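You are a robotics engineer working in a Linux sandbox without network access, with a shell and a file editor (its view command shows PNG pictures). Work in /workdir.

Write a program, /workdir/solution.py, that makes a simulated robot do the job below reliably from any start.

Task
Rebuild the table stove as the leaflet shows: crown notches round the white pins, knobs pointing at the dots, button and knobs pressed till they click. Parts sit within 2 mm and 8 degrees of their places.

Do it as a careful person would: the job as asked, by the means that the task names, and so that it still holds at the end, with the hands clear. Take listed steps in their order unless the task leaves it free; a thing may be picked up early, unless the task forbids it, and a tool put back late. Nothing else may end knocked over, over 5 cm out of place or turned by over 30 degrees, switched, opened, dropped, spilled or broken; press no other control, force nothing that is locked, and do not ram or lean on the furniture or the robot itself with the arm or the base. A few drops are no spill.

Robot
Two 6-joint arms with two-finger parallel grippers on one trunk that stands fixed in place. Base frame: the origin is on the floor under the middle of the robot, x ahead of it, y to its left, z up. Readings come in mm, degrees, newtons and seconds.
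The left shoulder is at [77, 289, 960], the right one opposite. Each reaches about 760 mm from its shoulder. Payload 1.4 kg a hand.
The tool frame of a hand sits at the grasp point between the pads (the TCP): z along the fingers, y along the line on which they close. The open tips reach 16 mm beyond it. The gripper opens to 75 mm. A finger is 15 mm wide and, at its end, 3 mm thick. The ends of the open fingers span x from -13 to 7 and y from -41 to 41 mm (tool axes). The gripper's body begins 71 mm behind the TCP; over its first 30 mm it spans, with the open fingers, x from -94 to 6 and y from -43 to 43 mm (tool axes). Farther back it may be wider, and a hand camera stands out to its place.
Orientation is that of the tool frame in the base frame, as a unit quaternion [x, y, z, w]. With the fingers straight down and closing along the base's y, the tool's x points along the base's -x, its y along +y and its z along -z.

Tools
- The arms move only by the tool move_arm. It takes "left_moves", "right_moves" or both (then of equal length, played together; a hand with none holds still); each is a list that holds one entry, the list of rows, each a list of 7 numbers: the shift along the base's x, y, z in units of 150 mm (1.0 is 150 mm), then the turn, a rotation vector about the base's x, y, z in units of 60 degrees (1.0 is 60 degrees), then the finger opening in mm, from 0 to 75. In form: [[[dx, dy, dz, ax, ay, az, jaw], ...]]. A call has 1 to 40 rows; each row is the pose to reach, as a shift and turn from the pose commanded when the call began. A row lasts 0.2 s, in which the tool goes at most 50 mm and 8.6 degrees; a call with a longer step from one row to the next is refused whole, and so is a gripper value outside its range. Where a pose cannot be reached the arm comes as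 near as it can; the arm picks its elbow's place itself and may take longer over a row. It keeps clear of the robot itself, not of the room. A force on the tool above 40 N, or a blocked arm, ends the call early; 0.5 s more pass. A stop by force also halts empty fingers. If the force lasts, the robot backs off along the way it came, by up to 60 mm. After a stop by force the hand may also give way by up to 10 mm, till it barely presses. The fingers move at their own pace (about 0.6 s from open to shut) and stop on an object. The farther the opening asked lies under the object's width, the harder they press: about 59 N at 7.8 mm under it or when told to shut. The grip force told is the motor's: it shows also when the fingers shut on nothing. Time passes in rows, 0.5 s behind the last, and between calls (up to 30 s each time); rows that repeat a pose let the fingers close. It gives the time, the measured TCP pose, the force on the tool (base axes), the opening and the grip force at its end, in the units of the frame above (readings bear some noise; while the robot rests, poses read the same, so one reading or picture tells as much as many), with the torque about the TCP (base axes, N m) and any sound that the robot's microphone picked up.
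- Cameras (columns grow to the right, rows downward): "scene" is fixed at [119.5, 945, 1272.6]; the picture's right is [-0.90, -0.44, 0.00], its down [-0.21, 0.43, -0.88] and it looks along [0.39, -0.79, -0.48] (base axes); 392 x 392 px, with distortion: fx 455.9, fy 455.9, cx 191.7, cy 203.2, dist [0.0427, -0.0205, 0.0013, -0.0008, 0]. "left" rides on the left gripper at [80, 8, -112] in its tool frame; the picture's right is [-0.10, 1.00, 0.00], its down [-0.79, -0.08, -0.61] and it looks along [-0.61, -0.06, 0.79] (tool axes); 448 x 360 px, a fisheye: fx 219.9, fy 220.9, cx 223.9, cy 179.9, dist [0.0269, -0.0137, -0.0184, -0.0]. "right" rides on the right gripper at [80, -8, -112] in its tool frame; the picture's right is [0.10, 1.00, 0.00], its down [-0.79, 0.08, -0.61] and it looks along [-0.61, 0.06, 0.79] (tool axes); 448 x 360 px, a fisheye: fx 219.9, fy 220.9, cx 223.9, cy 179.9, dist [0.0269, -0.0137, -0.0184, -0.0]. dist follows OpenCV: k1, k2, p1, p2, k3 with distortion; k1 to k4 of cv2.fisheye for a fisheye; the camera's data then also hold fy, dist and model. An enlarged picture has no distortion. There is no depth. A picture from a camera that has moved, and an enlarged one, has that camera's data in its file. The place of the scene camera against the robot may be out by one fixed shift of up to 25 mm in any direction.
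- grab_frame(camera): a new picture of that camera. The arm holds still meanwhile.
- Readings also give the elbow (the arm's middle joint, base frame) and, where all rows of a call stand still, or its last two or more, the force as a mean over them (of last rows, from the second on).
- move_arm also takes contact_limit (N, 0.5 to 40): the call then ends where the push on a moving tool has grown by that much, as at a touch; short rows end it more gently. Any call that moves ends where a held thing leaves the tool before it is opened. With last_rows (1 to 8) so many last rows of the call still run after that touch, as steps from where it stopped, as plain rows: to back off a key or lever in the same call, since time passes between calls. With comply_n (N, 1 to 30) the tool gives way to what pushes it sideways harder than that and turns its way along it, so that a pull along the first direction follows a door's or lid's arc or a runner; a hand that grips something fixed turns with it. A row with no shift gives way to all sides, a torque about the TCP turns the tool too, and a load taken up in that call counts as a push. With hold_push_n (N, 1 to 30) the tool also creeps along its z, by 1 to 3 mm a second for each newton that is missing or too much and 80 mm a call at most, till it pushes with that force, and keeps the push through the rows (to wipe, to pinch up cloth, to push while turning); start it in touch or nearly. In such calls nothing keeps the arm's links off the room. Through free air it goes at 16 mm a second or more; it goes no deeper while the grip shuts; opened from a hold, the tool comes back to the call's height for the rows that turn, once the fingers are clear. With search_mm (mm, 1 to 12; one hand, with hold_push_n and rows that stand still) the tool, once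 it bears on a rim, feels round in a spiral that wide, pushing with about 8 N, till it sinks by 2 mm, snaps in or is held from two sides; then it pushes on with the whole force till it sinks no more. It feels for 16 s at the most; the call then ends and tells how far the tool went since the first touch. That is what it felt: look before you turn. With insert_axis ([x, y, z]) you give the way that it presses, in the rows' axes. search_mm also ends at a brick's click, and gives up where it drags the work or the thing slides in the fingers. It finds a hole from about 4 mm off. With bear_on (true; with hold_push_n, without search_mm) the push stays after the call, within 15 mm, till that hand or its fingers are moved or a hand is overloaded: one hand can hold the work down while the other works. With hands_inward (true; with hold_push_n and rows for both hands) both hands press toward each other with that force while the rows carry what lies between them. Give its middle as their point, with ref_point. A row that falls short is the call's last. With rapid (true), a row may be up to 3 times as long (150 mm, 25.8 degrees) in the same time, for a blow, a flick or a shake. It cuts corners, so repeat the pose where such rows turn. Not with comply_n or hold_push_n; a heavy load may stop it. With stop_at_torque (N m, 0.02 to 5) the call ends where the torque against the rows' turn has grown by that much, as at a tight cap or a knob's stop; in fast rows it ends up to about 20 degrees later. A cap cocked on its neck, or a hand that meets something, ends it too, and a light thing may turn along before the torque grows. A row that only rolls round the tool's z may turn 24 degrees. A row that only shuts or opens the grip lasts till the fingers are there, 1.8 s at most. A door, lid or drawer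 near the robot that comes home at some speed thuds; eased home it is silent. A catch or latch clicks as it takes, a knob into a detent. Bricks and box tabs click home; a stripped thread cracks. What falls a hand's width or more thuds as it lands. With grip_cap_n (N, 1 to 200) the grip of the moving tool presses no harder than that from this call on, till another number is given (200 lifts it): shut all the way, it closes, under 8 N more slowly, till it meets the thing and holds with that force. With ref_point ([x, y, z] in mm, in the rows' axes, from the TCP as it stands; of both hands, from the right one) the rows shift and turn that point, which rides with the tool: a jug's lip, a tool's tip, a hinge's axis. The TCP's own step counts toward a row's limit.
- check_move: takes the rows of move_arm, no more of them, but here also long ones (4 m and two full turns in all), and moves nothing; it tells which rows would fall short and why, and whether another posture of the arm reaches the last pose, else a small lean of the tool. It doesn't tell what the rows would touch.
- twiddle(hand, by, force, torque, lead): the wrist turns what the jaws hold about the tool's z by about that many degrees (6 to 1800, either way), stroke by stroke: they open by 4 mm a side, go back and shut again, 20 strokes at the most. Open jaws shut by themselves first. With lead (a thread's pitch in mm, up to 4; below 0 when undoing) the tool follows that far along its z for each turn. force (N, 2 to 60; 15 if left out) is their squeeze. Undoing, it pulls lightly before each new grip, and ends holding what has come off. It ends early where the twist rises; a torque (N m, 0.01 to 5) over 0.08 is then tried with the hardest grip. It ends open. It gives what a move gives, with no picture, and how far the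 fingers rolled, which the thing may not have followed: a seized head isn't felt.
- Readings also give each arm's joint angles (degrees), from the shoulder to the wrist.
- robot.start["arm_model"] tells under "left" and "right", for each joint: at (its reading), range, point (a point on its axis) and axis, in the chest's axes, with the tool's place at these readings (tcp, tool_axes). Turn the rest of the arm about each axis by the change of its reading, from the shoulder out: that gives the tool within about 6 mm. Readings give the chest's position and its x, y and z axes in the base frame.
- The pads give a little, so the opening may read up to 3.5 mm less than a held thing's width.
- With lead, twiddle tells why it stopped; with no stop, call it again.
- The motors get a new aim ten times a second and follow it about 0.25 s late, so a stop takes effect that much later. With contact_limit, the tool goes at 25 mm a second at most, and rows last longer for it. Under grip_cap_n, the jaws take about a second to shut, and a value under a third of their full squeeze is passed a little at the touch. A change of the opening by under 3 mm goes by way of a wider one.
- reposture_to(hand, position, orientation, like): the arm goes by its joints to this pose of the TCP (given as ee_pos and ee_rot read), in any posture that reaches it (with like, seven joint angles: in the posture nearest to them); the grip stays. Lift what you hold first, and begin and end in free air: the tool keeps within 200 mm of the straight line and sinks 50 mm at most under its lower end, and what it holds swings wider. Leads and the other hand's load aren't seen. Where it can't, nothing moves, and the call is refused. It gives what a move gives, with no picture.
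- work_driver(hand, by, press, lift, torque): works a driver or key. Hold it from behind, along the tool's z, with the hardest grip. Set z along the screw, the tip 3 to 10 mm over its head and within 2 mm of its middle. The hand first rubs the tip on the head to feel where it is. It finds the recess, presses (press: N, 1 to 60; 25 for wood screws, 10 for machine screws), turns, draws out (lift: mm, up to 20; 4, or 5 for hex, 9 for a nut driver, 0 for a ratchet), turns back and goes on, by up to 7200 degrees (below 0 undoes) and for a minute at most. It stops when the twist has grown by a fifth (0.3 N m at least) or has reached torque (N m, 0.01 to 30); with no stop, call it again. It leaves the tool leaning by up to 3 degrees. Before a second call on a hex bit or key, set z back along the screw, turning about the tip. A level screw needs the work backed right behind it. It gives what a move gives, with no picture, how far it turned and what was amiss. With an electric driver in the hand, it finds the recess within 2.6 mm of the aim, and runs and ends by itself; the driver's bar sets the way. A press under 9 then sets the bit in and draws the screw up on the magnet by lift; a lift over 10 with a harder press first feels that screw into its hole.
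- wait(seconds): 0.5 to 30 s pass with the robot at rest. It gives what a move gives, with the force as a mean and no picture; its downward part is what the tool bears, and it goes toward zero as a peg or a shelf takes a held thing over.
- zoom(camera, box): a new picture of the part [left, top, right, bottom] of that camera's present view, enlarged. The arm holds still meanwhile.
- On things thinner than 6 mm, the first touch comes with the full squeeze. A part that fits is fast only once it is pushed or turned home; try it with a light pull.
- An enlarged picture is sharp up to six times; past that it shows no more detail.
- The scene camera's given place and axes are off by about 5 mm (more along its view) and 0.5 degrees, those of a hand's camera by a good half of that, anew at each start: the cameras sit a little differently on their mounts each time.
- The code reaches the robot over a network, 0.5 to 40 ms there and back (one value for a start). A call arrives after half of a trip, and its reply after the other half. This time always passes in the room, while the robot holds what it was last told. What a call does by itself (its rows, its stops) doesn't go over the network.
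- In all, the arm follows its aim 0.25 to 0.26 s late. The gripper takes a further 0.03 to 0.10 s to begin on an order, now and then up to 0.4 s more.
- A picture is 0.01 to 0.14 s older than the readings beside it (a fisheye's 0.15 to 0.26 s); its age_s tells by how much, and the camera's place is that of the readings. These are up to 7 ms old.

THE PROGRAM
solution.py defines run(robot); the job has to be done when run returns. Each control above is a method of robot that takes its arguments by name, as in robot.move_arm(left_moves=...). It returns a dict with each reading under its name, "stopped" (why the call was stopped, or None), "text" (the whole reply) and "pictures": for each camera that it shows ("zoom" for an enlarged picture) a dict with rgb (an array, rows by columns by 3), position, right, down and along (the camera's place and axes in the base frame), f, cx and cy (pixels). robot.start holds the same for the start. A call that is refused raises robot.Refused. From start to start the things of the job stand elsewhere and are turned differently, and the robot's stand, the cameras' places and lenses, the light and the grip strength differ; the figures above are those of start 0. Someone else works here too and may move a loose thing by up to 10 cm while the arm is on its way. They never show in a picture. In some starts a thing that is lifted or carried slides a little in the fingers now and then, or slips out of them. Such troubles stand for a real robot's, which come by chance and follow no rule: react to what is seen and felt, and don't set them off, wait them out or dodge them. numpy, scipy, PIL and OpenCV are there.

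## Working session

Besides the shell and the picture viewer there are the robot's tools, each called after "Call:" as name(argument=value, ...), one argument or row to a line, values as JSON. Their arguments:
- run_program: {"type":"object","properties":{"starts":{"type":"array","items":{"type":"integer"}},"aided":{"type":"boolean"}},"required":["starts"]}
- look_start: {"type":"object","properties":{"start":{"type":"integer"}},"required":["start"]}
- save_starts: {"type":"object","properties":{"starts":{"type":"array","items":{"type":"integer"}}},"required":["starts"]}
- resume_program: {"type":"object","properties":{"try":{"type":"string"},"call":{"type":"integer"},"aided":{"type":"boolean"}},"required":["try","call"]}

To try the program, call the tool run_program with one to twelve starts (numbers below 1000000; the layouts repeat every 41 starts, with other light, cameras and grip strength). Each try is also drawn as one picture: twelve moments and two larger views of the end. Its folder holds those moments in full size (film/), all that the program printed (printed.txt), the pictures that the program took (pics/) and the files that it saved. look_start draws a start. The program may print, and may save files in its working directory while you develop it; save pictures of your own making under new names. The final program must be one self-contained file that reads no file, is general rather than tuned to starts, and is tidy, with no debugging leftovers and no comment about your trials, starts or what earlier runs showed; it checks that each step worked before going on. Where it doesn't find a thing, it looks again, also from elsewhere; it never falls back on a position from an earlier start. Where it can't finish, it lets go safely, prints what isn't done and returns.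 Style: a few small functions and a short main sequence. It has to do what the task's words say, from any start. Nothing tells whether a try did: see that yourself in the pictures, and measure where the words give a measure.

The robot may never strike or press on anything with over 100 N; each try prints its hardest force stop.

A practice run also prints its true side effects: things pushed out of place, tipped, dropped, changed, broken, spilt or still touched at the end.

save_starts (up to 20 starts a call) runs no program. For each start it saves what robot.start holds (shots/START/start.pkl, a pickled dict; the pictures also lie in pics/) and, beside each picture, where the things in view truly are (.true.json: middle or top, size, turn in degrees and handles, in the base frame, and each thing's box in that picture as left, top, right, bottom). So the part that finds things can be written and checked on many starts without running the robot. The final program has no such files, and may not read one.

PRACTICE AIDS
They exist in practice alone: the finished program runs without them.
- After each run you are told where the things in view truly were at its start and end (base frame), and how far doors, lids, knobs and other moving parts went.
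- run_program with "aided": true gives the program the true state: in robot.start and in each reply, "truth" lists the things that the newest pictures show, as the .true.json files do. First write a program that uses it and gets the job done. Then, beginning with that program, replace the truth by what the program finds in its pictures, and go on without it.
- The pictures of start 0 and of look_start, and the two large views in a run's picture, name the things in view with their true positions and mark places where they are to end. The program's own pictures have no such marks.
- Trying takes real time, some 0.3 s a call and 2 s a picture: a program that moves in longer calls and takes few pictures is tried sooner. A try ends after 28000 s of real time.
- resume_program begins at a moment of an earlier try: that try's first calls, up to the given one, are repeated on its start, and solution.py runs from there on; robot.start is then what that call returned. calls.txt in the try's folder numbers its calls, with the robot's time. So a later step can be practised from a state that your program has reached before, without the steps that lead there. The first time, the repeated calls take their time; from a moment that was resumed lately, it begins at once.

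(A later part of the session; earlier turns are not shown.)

Call:
run_program(
  starts=[276,264,247,252,218,220,225,224,63,140,59,53],
)

```text
start 276: the program ran to its end; ended at 1258 s after 776 calls; force stops 0; side effects: none; picture: runs/036_start276/film.png
truly, at the start (base frame, mm): table stove middle [509.0, 237.0, 784.0], turned 86.0 degrees; large burner crown middle [541.0, -25.0, 761.0], turned -30.0 degrees; large flame ring middle [552.0, -106.0, 753.0], turned -117.0 degrees; large stove cap middle [354.0, -183.0, 750.0], turned 119.0 degrees; stove pan support middle [658.0, 576.0, 771.0], turned 169.0 degrees; small burner crown middle [562.0, -183.0, 761.0], turned -53.0 degrees; small flame ring middle [326.0, -69.0, 745.0], turned -18.0 degrees; small stove cap middle [708.0, -80.0, 746.0], turned -132.0 degrees; stove pan support middle [470.0, 618.0, 771.0], turned 9.0 degrees; stove knob middle [464.0, 12.0, 758.0], turned -132.0 degrees; stove knob middle [462.0, -107.0, 758.0], turned -26.0 degrees; spark button middle [465.0, -164.0, 756.0], turned 173.0 degrees; burner board middle [510.0, -95.0, 747.0], turned -90.0 degrees
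truly, at the end (base frame, mm): table stove middle [509.0, 237.0, 784.0], turned 86.0 degrees; large burner crown middle [485.0, 150.0, 817.0], turned 86.0 degrees; large flame ring middle [485.0, 151.0, 830.0], turned -71.0 degrees; large stove cap middle [484.0, 151.0, 836.0], turned -65.0 degrees; stove pan support middle [485.0, 150.0, 829.0], turned -4.0 degrees; small burner crown middle [496.0, 327.0, 817.0], turned 86.0 degrees; small flame ring middle [496.0, 327.0, 830.0], turned -113.0 degrees; small stove cap middle [497.0, 327.0, 836.0], turned -160.0 degrees; stove pan support middle [496.0, 327.0, 829.0], turned -4.0 degrees; stove knob middle [600.0, 143.0, 813.0], turned 87.0 degrees; stove knob middle [611.0, 319.0, 813.0], turned 87.0 degrees; spark button middle [605.0, 231.0, 811.0], turned 145.0 degrees; support board middle [496.0, 545.0, 744.0], turned -87.0 degrees
320 Trying again: the part slipped out of the fingers
776 The stove is rebuilt.
776 END calls 776 pics 209 real 1671 cpu 86

start 264: the program ran to its end; ended at 1240 s after 752 calls; force stops 0; side effects: none; picture: runs/036_start264/film.png
truly, at the start (base frame, mm): table stove middle [522.0, 185.0, 784.0], turned 91.0 degrees; large burner crown middle [579.0, -88.0, 761.0], turned 110.0 degrees; large flame ring middle [390.0, -276.0, 749.0], turned -177.0 degrees; large stove cap middle [477.0, -73.0, 754.0], turned -120.0 degrees; stove pan support middle [604.0, 568.0, 771.0], turned 132.0 degrees; small burner crown middle [614.0, -321.0, 753.0], turned -111.0 degrees; small flame ring middle [583.0, -184.0, 753.0], turned 19.0 degrees; small stove cap middle [709.0, -77.0, 746.0], turned 143.0 degrees; stove pan support middle [398.0, 566.0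, 771.0], turned 8.0 degrees; stove knob middle [391.0, -53.0, 758.0], turned -16.0 degrees; stove knob middle [324.0, -216.0, 750.0], turned -167.0 degrees; spark button middle [554.0, -286.0, 748.0], turned -67.0 degrees; burner board middle [510.0, -145.0, 747.0], turned -90.0 degrees
truly, at the end (base frame, mm): table stove middle [522.0, 185.0, 784.0], turned 91.0 degrees; large burner crown middle [505.0, 97.0, 817.0], turned 91.0 degrees; large flame ring middle [505.0, 97.0, 830.0], turned -89.0 degrees; large stove cap middle [506.0, 97.0, 836.0], turned -164.0 degrees; stove pan support middle [503.0, 272.0, 829.0], turned -179.0 degrees; small burner crown middle [504.0, 272.0, 817.0], turned 91.0 degrees; small flame ring middle [503.0, 273.0, 830.0], turned 49.0 degrees; small stove cap middle [503.0, 273.0, 836.0], turned 173.0 degrees; stove pan support middle [506.0, 96.0, 829.0], turned -89.0 degrees; stove knob middle [618.0, 274.0, 813.0], turned 93.0 degrees; stove knob middle [620.0, 98.0, 813.0], turned 93.0 degrees; spark button middle [619.0, 186.0, 811.0], turned 133.0 degrees; support board middle [491.0, 492.0, 744.0], turned -90.0 degrees; burner board middle [510.0, -145.0, 747.0], turned -90.0 degrees
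111 Trying again: the part slipped out of the fingers
190 Trying again: the part slipped out of the fingers
277 Trying again: the large flame ring is not where it lay
752 The stove is rebuilt.
752 END calls 752 pics 199 real 1607 cpu 83

start 247: the program ran to its end; ended at 1206 s after 793 calls; force stops 0; side effects: none; picture: runs/036_start247/film.png
truly, at the start (base frame, mm): table stove middle [436.0, 181.0, 784.0], turned -89.0 degrees; large burner crown middle [496.0, -59.0, 761.0], turned 26.0 degrees; large flame ring middle [439.0, -185.0, 753.0], turned -71.0 degrees; large stove cap middle [333.0, -170.0, 754.0], turned 45.0 degrees; stove pan support middle [542.0, 552.0, 771.0], turned -137.0 degrees; small burner crown middle [539.0, -289.0, 753.0], turned -58.0 degrees; small flame ring middle [460.0, -283.0, 745.0], turned 173.0 degrees; small stove cap middle [364.0, -314.0, 746.0], turned -167.0 degrees; stove pan support middle [333.0, 571.0, 771.0], turned 108.0 degrees; stove knob middle [341.0, -70.0, 758.0], turned -73.0 degrees; stove knob middle [268.0, -159.0, 758.0], turned 90.0 degrees; spark button middle [387.0, -274.0, 749.0], turned -8.0 degrees; burner board middle [410.0, -145.0, 747.0], turned -90.0 degrees
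truly, at the end (base frame, mm): table stove middle [436.0, 181.0, 784.0], turned -89.0 degrees; large burner crown middle [452.0, 270.0, 817.0], turned -89.0 degrees; large flame ring middle [452.0, 270.0, 830.0], turned 14.0 degrees; large stove cap middle [451.0, 271.0, 836.0], turned 60.0 degrees; stove pan support middle [452.0, 269.0, 829.0], turned -179.0 degrees; small burner crown middle [455.0, 94.0, 817.0], turned -89.0 degrees; small flame ring middle [455.0, 94.0, 830.0], turned -139.0 degrees; small stove cap middle [455.0, 94.0, 836.0], turned -133.0 degrees; stove pan support middle [455.0, 93.0, 829.0], turned 1.0 degrees; stove knob middle [341.0, 91.0, 813.0], turned -88.0 degrees; stove knob middle [337.0, 267.0, 813.0], turned -89.0 degrees; spark button middle [339.0, 179.0, 811.0], turned 120.0 degrees; support board middle [424.0, 478.0, 744.0], turned -90.0 degrees; burner board middle [410.0, -145.0, 747.0], turned -90.0 degrees
202 Trying again: the part slipped out of the fingers
361 Trying again: the part slipped out of the fingers
793 The stove is rebuilt.
793 END calls 793 pics 224 real 1678 cpu 79

start 252: the program ran to its end; ended at 1182 s after 759 calls; force stops 0; side effects: none; picture: runs/036_start252/film.png
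truly, at the start (base frame, mm): table stove middle [565.0, 139.0, 784.0], turned -91.0 degrees; large burner crown middle [651.0, -115.0, 761.0], turned -133.0 degrees; large flame ring middle [380.0, -108.0, 745.0], turned 40.0 degrees; large stove cap middle [693.0, -320.0, 747.0], turned 156.0 degrees; stove pan support middle [706.0, 477.0, 775.0], turned 129.0 degrees; small burner crown middle [603.0, -270.0, 761.0], turned -52.0 degrees; small flame ring middle [493.0, -363.0, 745.0], turned -19.0 degrees; small stove cap middle [381.0, -259.0, 746.0], turned 102.0 degrees; stove pan support middle [429.0, 514.0, 771.0], turned 70.0 degrees; stove knob middle [458.0, -144.0, 758.0], turned 138.0 degrees; stove knob middle [522.0, -194.0, 758.0], turned 9.0 degrees; spark button middle [555.0, -380.0, 748.0], turned 114.0 degrees
truly, at the end (base frame, mm): table stove middle [565.0, 139.0, 784.0], turned -91.0 degrees; large burner crown middle [584.0, 227.0, 817.0], turned -91.0 degrees; large flame ring middle [585.0, 227.0, 830.0], turned -55.0 degrees; large stove cap middle [585.0, 227.0, 836.0], turned 77.0 degrees; stove pan support middle [581.0, 51.0, 829.0], turned -1.0 degrees; small burner crown middle [581.0, 51.0, 817.0], turned -91.0 degrees; small flame ring middle [581.0, 51.0, 830.0], turned 13.0 degrees; small stove cap middle [581.0, 50.0, 836.0], turned 84.0 degrees; stove pan support middle [584.0, 226.0, 829.0], turned -91.0 degrees; stove knob middle [467.0, 53.0, 813.0], turned -92.0 degrees; stove knob middle [470.0, 229.0, 813.0], turned -91.0 degrees; spark button middle [468.0, 141.0, 811.0], turned 24.0 degrees; burner board middle [560.0, -193.0, 747.0], turned -89.0 degrees
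759 The stove is rebuilt.
759 END calls 759 pics 204 real 1568 cpu 75

start 218: the program ran to its end; ended at 1394 s after 902 calls; force stops 0; side effects: none; picture: runs/036_start218/film.png
truly, at the start (base frame, mm): table stove middle [557.0, 165.0, 784.0], turned -90.0 degrees; large burner crown middle [588.0, -138.0, 761.0], turned 68.0 degrees; large flame ring middle [600.0, -264.0, 751.0], turned 91.0 degrees; large stove cap middle [516.0, -263.0, 751.0], turned -175.0 degrees; stove pan support middle [662.0, 543.0, 771.0], turned -50.0 degrees; small burner crown middle [720.0, -194.0, 753.0], turned -91.0 degrees; small flame ring middle [350.0, 79.0, 745.0], turned -28.0 degrees; small stove cap middle [445.0, -265.0, 750.0], turned -113.0 degrees; stove pan support middle [411.0, 483.0, 775.0], turned 85.0 degrees; stove knob middle [440.0, -95.0, 758.0], turned 128.0 degrees; stove knob middle [441.0, -154.0, 758.0], turned 107.0 degrees; spark button middle [353.0, -283.0, 748.0], turned 9.0 degrees; burner board middle [510.0, -145.0, 747.0], turned -90.0 degrees
truly, at the end (base frame, mm): table stove middle [557.0, 165.0, 784.0], turned -90.0 degrees; large burner crown middle [574.0, 253.0, 817.0], turned -91.0 degrees; large flame ring middle [574.0, 254.0, 830.0], turned -157.0 degrees; large stove cap middle [574.0, 254.0, 836.0], turned -95.0 degrees; stove pan support middle [575.0, 77.0, 829.0], turned -90.0 degrees; small burner crown middle [574.0, 78.0, 817.0], turned -90.0 degrees; small flame ring middle [575.0, 78.0, 830.0], turned -33.0 degrees; small stove cap middle [575.0, 79.0, 836.0], turned -63.0 degrees; stove pan support middle [575.0, 252.0, 829.0], turned 90.0 degrees; stove knob middle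 [460.0, 77.0, 813.0], turned -90.0 degrees; stove knob middle [460.0, 253.0, 813.0], turned -91.0 degrees; spark button middle [460.0, 165.0, 811.0], turned 89.0 degrees; support board middle [517.0, 492.0, 744.0], turned -90.0 degrees; burner board middle [510.0, -145.0, 747.0], turned -90.0 degrees
431 Trying again: the small cap is not where it lay
528 Trying again: the part slipped out of the fingers
902 The stove is rebuilt.
902 END calls 902 pics 238 real 1806 cpu 90

start 220: the program ran to its end; ended at 966 s after 677 calls; force stops 0; side effects: none; picture: runs/036_start220/film.png
truly, at the start (base frame, mm): table stove middle [353.0, 128.0, 784.0], turned -91.0 degrees; large burner crown middle [400.0, -127.0, 761.0], turned -163.0 degrees; large flame ring middle [517.0, -215.0, 751.0], turned 51.0 degrees; large stove cap middle [184.0, -112.0, 746.0], turned -173.0 degrees; stove pan support middle [477.0, 475.0, 775.0], turned 162.0 degrees; small burner crown middle [432.0, -407.0, 753.0], turned -141.0 degrees; small flame ring middle [212.0, -254.0, 752.0], turned -154.0 degrees; small stove cap middle [245.0, -315.0, 747.0], turned 104.0 degrees; stove pan support middle [289.0, 520.0, 771.0], turned 17.0 degrees; stove knob middle [274.0, -103.0, 758.0], turned 23.0 degrees; stove knob middle [318.0, -226.0, 758.0], turned -55.0 degrees; spark button middle [314.0, -340.0, 748.0], turned 151.0 degrees; burner board middle [360.0, -195.0, 747.0], turned -90.0 degrees; stove leaflet middle [655.0, 83.0, 873.0], turned -93.0 degrees
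truly, at the end (base frame, mm): table stove middle [353.0, 127.0, 784.0], turned -91.0 degrees; large burner crown middle [373.0, 215.0, 817.0], turned -91.0 degrees; large flame ring middle [374.0, 215.0, 830.0], turned -38.0 degrees; large stove cap middle [374.0, 215.0, 836.0], turned 53.0 degrees; stove pan support middle [369.0, 39.0, 829.0], turned 89.0 degrees; small burner crown middle [369.0, 39.0, 817.0], turned -93.0 degrees; small flame ring middle [369.0, 39.0, 830.0], turned -1.0 degrees; small stove cap middle [370.0, 39.0, 836.0], turned 119.0 degrees; stove pan support middle [372.0, 215.0, 829.0], turned -1.0 degrees; stove knob middle [258.0, 218.0, 813.0], turned -92.0 degrees; stove knob middle [254.0, 42.0, 813.0], turned -91.0 degrees; spark button middle [256.0, 130.0, 811.0], turned -173.0 degrees; support board middle [373.0, 448.0, 744.0], turned -91.0 degrees; burner board middle [360.0, -195.0, 747.0], turned -90.0 degrees
324 Trying again: the part slipped out of the fingers
397 Trying again: the fingers missed the small cap
677 The stove is rebuilt.
677 END calls 677 pics 236 real 1385 cpu 71

start 225: the program ran to its end; ended at 1085 s after 687 calls; force stops 0; side effects: none; picture: runs/036_start225/film.png
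truly, at the start (base frame, mm): table stove middle [499.0, 144.0, 784.0], turned -89.0 degrees; large burner crown middle [617.0, -139.0, 753.0], turned 14.0 degrees; large flame ring middle [314.0, -349.0, 745.0], turned -100.0 degrees; large stove cap middle [352.0, -207.0, 754.0], turned -2.0 degrees; stove pan support middle [652.0, 443.0, 771.0], turned -173.0 degrees; small burner crown middle [727.0, -254.0, 753.0], turned -30.0 degrees; small flame ring middle [327.0, 13.0, 745.0], turned -79.0 degrees; small stove cap middle [472.0, -315.0, 747.0], turned 12.0 degrees; stove pan support middle [414.0, 497.0, 771.0], turned -5.0 degrees; stove knob middle [308.0, -124.0, 756.0], turned -143.0 degrees; stove knob middle [447.0, -184.0, 758.0], turned 67.0 degrees; spark button middle [393.0, -329.0, 748.0], turned -59.0 degrees; burner board middle [460.0, -195.0, 747.0], turned -90.0 degrees
truly, at the end (base frame, mm): table stove middle [499.0, 144.0, 784.0], turned -89.0 degrees; large burner crown middle [515.0, 232.0, 817.0], turned -89.0 degrees; large flame ring middle [514.0, 232.0, 830.0], turned 110.0 degrees; large stove cap middle [514.0, 232.0, 836.0], turned 63.0 degrees; stove pan support middle [515.0, 231.0, 829.0], turned 1.0 degrees; small burner crown middle [518.0, 56.0, 817.0], turned -89.0 degrees; small flame ring middle [518.0, 55.0, 830.0], turned -92.0 degrees; small stove cap middle [518.0, 55.0, 836.0], turned -129.0 degrees; stove pan support middle [518.0, 56.0, 829.0], turned -89.0 degrees; stove knob middle [400.0, 230.0, 813.0], turned -89.0 degrees; stove knob middle [403.0, 54.0, 813.0], turned -89.0 degrees; spark button middle [402.0, 142.0, 811.0], turned -146.0 degrees; burner board middle [460.0, -195.0, 747.0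], turned -90.0 degrees; support board middle [469.0, 444.0, 744.0], turned -91.0 degrees
454 Trying again: the part slipped out of the fingers
687 The stove is rebuilt.
687 END calls 687 pics 200 real 1469 cpu 75

start 224: the program ran to its end; ended at 1251 s after 790 calls; force stops 0; side effects: none; picture: runs/036_start224/film.png
truly, at the start (base frame, mm): table stove middle [554.0, 185.0, 784.0], turned -178.0 degrees; large burner crown middle [662.0, -169.0, 761.0], turned -86.0 degrees; large flame ring middle [541.0, -368.0, 745.0], turned -73.0 degrees; large stove cap middle [588.0, -292.0, 754.0], turned 168.0 degrees; stove pan support middle [686.0, 479.0, 771.0], turned 142.0 degrees; small burner crown middle [679.0, -315.0, 753.0], turned 165.0 degrees; small flame ring middle [425.0, -297.0, 753.0], turned -179.0 degrees; small stove cap middle [747.0, -183.0, 746.0], turned -54.0 degrees; stove pan support middle [448.0, 488.0, 771.0], turned -178.0 degrees; stove knob middle [416.0, -88.0, 758.0], turned 74.0 degrees; stove knob middle [410.0, -201.0, 758.0], turned -133.0 degrees; spark button middle [472.0, -225.0, 756.0], turned 72.0 degrees
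truly, at the end (base frame, mm): table stove middle [554.0, 185.0, 784.0], turned -178.0 degrees; large burner crown middle [643.0, 169.0, 817.0], turned -179.0 degrees; large flame ring middle [643.0, 168.0, 830.0], turned 5.0 degrees; large stove cap middle [644.0, 168.0, 836.0], turned 26.0 degrees; stove pan support middle [466.0, 165.0, 829.0], turned -88.0 degrees; small burner crown middle [467.0, 165.0, 817.0], turned -178.0 degrees; small flame ring middle [467.0, 165.0, 830.0], turned -121.0 degrees; small stove cap middle [467.0, 165.0, 836.0], turned -145.0 degrees; stove pan support middle [642.0, 170.0, 829.0], turned -89.0 degrees; stove knob middle [639.0, 284.0, 813.0], turned -178.0 degrees; stove knob middle [463.0, 279.0, 813.0], turned -179.0 degrees; spark button middle [551.0, 282.0, 811.0], turned 159.0 degrees; burner board middle [554.0, -189.0, 747.0], turned -93.0 degrees; support board middle [568.0, 441.0, 744.0], turned -89.0 degrees
790 The stove is rebuilt.
790 END calls 790 pics 213 real 1666 cpu 78

start 63: the program ran to its end; ended at 1001 s after 694 calls; force stops 0; side effects: none; picture: runs/036_start63/film.png
truly, at the start (base frame, mm): table stove middle [435.0, 230.0, 784.0], turned -90.0 degrees; large burner crown middle [484.0, -64.0, 761.0], turned -48.0 degrees; large flame ring middle [256.0, 65.0, 745.0], turned 106.0 degrees; large stove cap middle [257.0, 241.0, 746.0], turned 105.0 degrees; stove pan support middle [511.0, 579.0, 775.0], turned -176.0 degrees; small burner crown middle [531.0, -202.0, 761.0], turned 74.0 degrees; small flame ring middle [379.0, -41.0, 753.0], turned -44.0 degrees; small stove cap middle [594.0, -130.0, 746.0], turned 137.0 degrees; stove pan support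 middle [287.0, 536.0, 771.0], turned 4.0 degrees; stove knob middle [301.0, -79.0, 758.0], turned -19.0 degrees; stove knob middle [235.0, -122.0, 750.0], turned 44.0 degrees; spark button middle [408.0, -237.0, 748.0], turned 4.0 degrees; burner board middle [410.0, -95.0, 747.0], turned -90.0 degrees; support board middle [419.0, 542.0, 744.0], turned -84.0 degrees
truly, at the end (base frame, mm): table stove middle [435.0, 230.0, 784.0], turned -90.0 degrees; large burner crown middle [453.0, 318.0, 817.0], turned -90.0 degrees; large flame ring middle [454.0, 317.0, 830.0], turned -59.0 degrees; large stove cap middle [454.0, 317.0, 836.0], turned 120.0 degrees; stove pan support middle [453.0, 319.0, 829.0], turned 180.0 degrees; small burner crown middle [453.0, 143.0, 817.0], turned -90.0 degrees; small flame ring middle [454.0, 143.0, 830.0], turned -30.0 degrees; small stove cap middle [454.0, 144.0, 836.0], turned -173.0 degrees; stove pan support middle [453.0, 143.0, 829.0], turned -90.0 degrees; stove knob middle [338.0, 142.0, 813.0], turned -90.0 degrees; stove knob middle [338.0, 318.0, 813.0], turned -91.0 degrees; spark button middle [338.0, 230.0, 811.0], turned -86.0 degrees; support board middle [419.0, 543.0, 744.0], turned -84.0 degrees; burner board middle [410.0, -95.0, 747.0], turned -90.0 degrees
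694 The stove is rebuilt.
694 END calls 694 pics 226 real 1455 cpu 74

start 140: the program ran to its end; ended at 1013 s after 674 calls; force stops 0; side effects: none; picture: runs/036_start140/film.png
truly, at the start (base frame, mm): table stove middle [485.0, 130.0, 784.0], turned -90.0 degrees; large burner crown middle [559.0, -144.0, 761.0], turned 98.0 degrees; large flame ring middle [305.0, -29.0, 745.0], turned -137.0 degrees; large stove cap middle [307.0, -232.0, 751.0], turned 92.0 degrees; stove pan support middle [594.0, 510.0, 771.0], turned 47.0 degrees; small burner crown middle [584.0, -273.0, 761.0], turned -106.0 degrees; small flame ring middle [545.0, -381.0, 745.0], turned -87.0 degrees; small stove cap middle [476.0, -233.0, 754.0], turned 171.0 degrees; stove pan support middle [368.0, 512.0, 771.0], turned -13.0 degrees; stove knob middle [397.0, -121.0, 758.0], turned -56.0 degrees; stove knob middle [279.0, -163.0, 750.0], turned -20.0 degrees; spark button middle [379.0, -300.0, 756.0], turned -60.0 degrees; burner board middle [460.0, -195.0, 747.0], turned -90.0 degrees
truly, at the end (base frame, mm): table stove middle [485.0, 130.0, 784.0], turned -90.0 degrees; large burner crown middle [503.0, 218.0, 817.0], turned -90.0 degrees; large flame ring middle [503.0, 218.0, 830.0], turned -132.0 degrees; large stove cap middle [503.0, 218.0, 836.0], turned 54.0 degrees; stove pan support middle [503.0, 42.0, 829.0], turned 0.0 degrees; small burner crown middle [503.0, 42.0, 817.0], turned -90.0 degrees; small flame ring middle [503.0, 43.0, 830.0], turned -93.0 degrees; small stove cap middle [503.0, 43.0, 836.0], turned 81.0 degrees; stove pan support middle [503.0, 217.0, 829.0], turned -90.0 degrees; stove knob middle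 [388.0, 42.0, 813.0], turned -90.0 degrees; stove knob middle [388.0, 218.0, 813.0], turned -90.0 degrees; spark button middle [388.0, 130.0, 811.0], turned 17.0 degrees; support board middle [450.0, 432.0, 744.0], turned -92.0 degrees; burner board middle [461.0, -195.0, 747.0], turned -90.0 degrees
301 Trying again: the part slipped out of the fingers
674 The stove is rebuilt.
674 END calls 674 pics 205 real 1406 cpu 69

start 59: the program ran to its end; ended at 1251 s after 775 calls; force stops 0; side effects: none; picture: runs/036_start59/film.png
truly, at the start (base frame, mm): table stove middle [522.0, 185.0, 784.0], turned 91.0 degrees; large burner crown middle [579.0, -88.0, 761.0], turned 110.0 degrees; large flame ring middle [390.0, -276.0, 749.0], turned -177.0 degrees; large stove cap middle [477.0, -73.0, 754.0], turned -120.0 degrees; stove pan support middle [604.0, 568.0, 771.0], turned 132.0 degrees; small burner crown middle [614.0, -321.0, 753.0], turned -111.0 degrees; small flame ring middle [583.0, -184.0, 753.0], turned 19.0 degrees; small stove cap middle [709.0, -77.0, 746.0], turned 143.0 degrees; stove pan support middle [398.0, 566.0, 771.0], turned 8.0 degrees; stove knob middle [391.0, -53.0, 758.0], turned -16.0 degrees; stove knob middle [324.0, -216.0, 750.0], turned -167.0 degrees; spark button middle [554.0, -286.0, 748.0], turned -67.0 degrees; burner board middle [510.0, -145.0, 747.0], turned -90.0 degrees
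truly, at the end (base frame, mm): table stove middle [522.0, 185.0, 784.0], turned 91.0 degrees; large burner crown middle [506.0, 96.0, 817.0], turned 90.0 degrees; large flame ring middle [506.0, 97.0, 830.0], turned 102.0 degrees; large stove cap middle [506.0, 97.0, 836.0], turned 50.0 degrees; stove pan support middle [504.0, 273.0, 829.0], turned -179.0 degrees; small burner crown middle [504.0, 272.0, 817.0], turned 91.0 degrees; small flame ring middle [504.0, 272.0, 830.0], turned 61.0 degrees; small stove cap middle [504.0, 271.0, 836.0], turned 43.0 degrees; stove pan support middle [506.0, 97.0, 829.0], turned -89.0 degrees; stove knob middle [618.0, 274.0, 813.0], turned 92.0 degrees; stove knob middle [620.0, 98.0, 813.0], turned 91.0 degrees; spark button middle [619.0, 186.0, 811.0], turned 123.0 degrees; support board middle [491.0, 492.0, 744.0], turned -90.0 degrees; burner board middle [510.0, -145.0, 747.0], turned -90.0 degrees
775 The stove is rebuilt.
775 END calls 775 pics 209 real 1726 cpu 83

start 53: the program ran to its end; ended at 1001 s after 670 calls; force stops 0; side effects: none; picture: runs/036_start53/film.png
truly, at the start (base frame, mm): table stove middle [431.0, 132.0, 784.0], turned -93.0 degrees; large burner crown middle [510.0, -123.0, 761.0], turned 60.0 degrees; large flame ring middle [615.0, -190.0, 745.0], turned 66.0 degrees; large stove cap middle [250.0, -191.0, 747.0], turned 13.0 degrees; stove pan support middle [603.0, 468.0, 771.0], turned 150.0 degrees; small burner crown middle [494.0, -348.0, 753.0], turned 164.0 degrees; small flame ring middle [628.0, -355.0, 745.0], turned 117.0 degrees; small stove cap middle [249.0, -5.0, 746.0], turned -79.0 degrees; stove pan support middle [395.0, 494.0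, 775.0], turned 107.0 degrees; stove knob middle [275.0, -88.0, 758.0], turned -74.0 degrees; stove knob middle [337.0, -218.0, 758.0], turned -58.0 degrees; spark button middle [279.0, -291.0, 756.0], turned -155.0 degrees; burner board middle [410.0, -195.0, 747.0], turned -90.0 degrees; stove leaflet middle [693.0, 88.0, 873.0], turned -93.0 degrees
truly, at the end (base frame, mm): table stove middle [431.0, 132.0, 784.0], turned -93.0 degrees; large burner crown middle [454.0, 220.0, 817.0], turned -93.0 degrees; large flame ring middle [454.0, 220.0, 830.0], turned 128.0 degrees; large stove cap middle [454.0, 221.0, 836.0], turned 157.0 degrees; stove pan support middle [446.0, 43.0, 829.0], turned 87.0 degrees; small burner crown middle [445.0, 43.0, 817.0], turned -93.0 degrees; small flame ring middle [446.0, 43.0, 830.0], turned 31.0 degrees; small stove cap middle [446.0, 43.0, 836.0], turned -24.0 degrees; stove pan support middle [454.0, 219.0, 829.0], turned 87.0 degrees; stove knob middle [339.0, 225.0, 813.0], turned -92.0 degrees; stove knob middle [330.0, 49.0, 813.0], turned -93.0 degrees; spark button middle [335.0, 137.0, 811.0], turned -180.0 degrees; support board middle [430.0, 445.0, 744.0], turned -89.0 degrees; burner board middle [410.0, -194.0, 747.0], turned -90.0 degrees
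670 The stove is rebuilt.
670 END calls 670 pics 208 real 1402 cpu 67
```

```bash
cd /workdir && cat dev/build.sh && dev/build.sh && python dev/lint.py dev/sol.py | grep -v "unused local"; wc -l solution.py; diff -r src dev/src_036 && echo same; grep -n "open(\|pickle\|truth\|DEBUG\|dbg" solution.py | head
```

```text
#!/bin/bash
# usage: build.sh [extra files appended]; makes dev/sol.py (library) and solution.py
cd /workdir; cat src/s*.py > dev/sol.py; cat src/s*.py "$@" > solution.py
unused globals ['run', 'stove_shape']
stored only set()
max line 141 lines 1917
1917 solution.py
same
```

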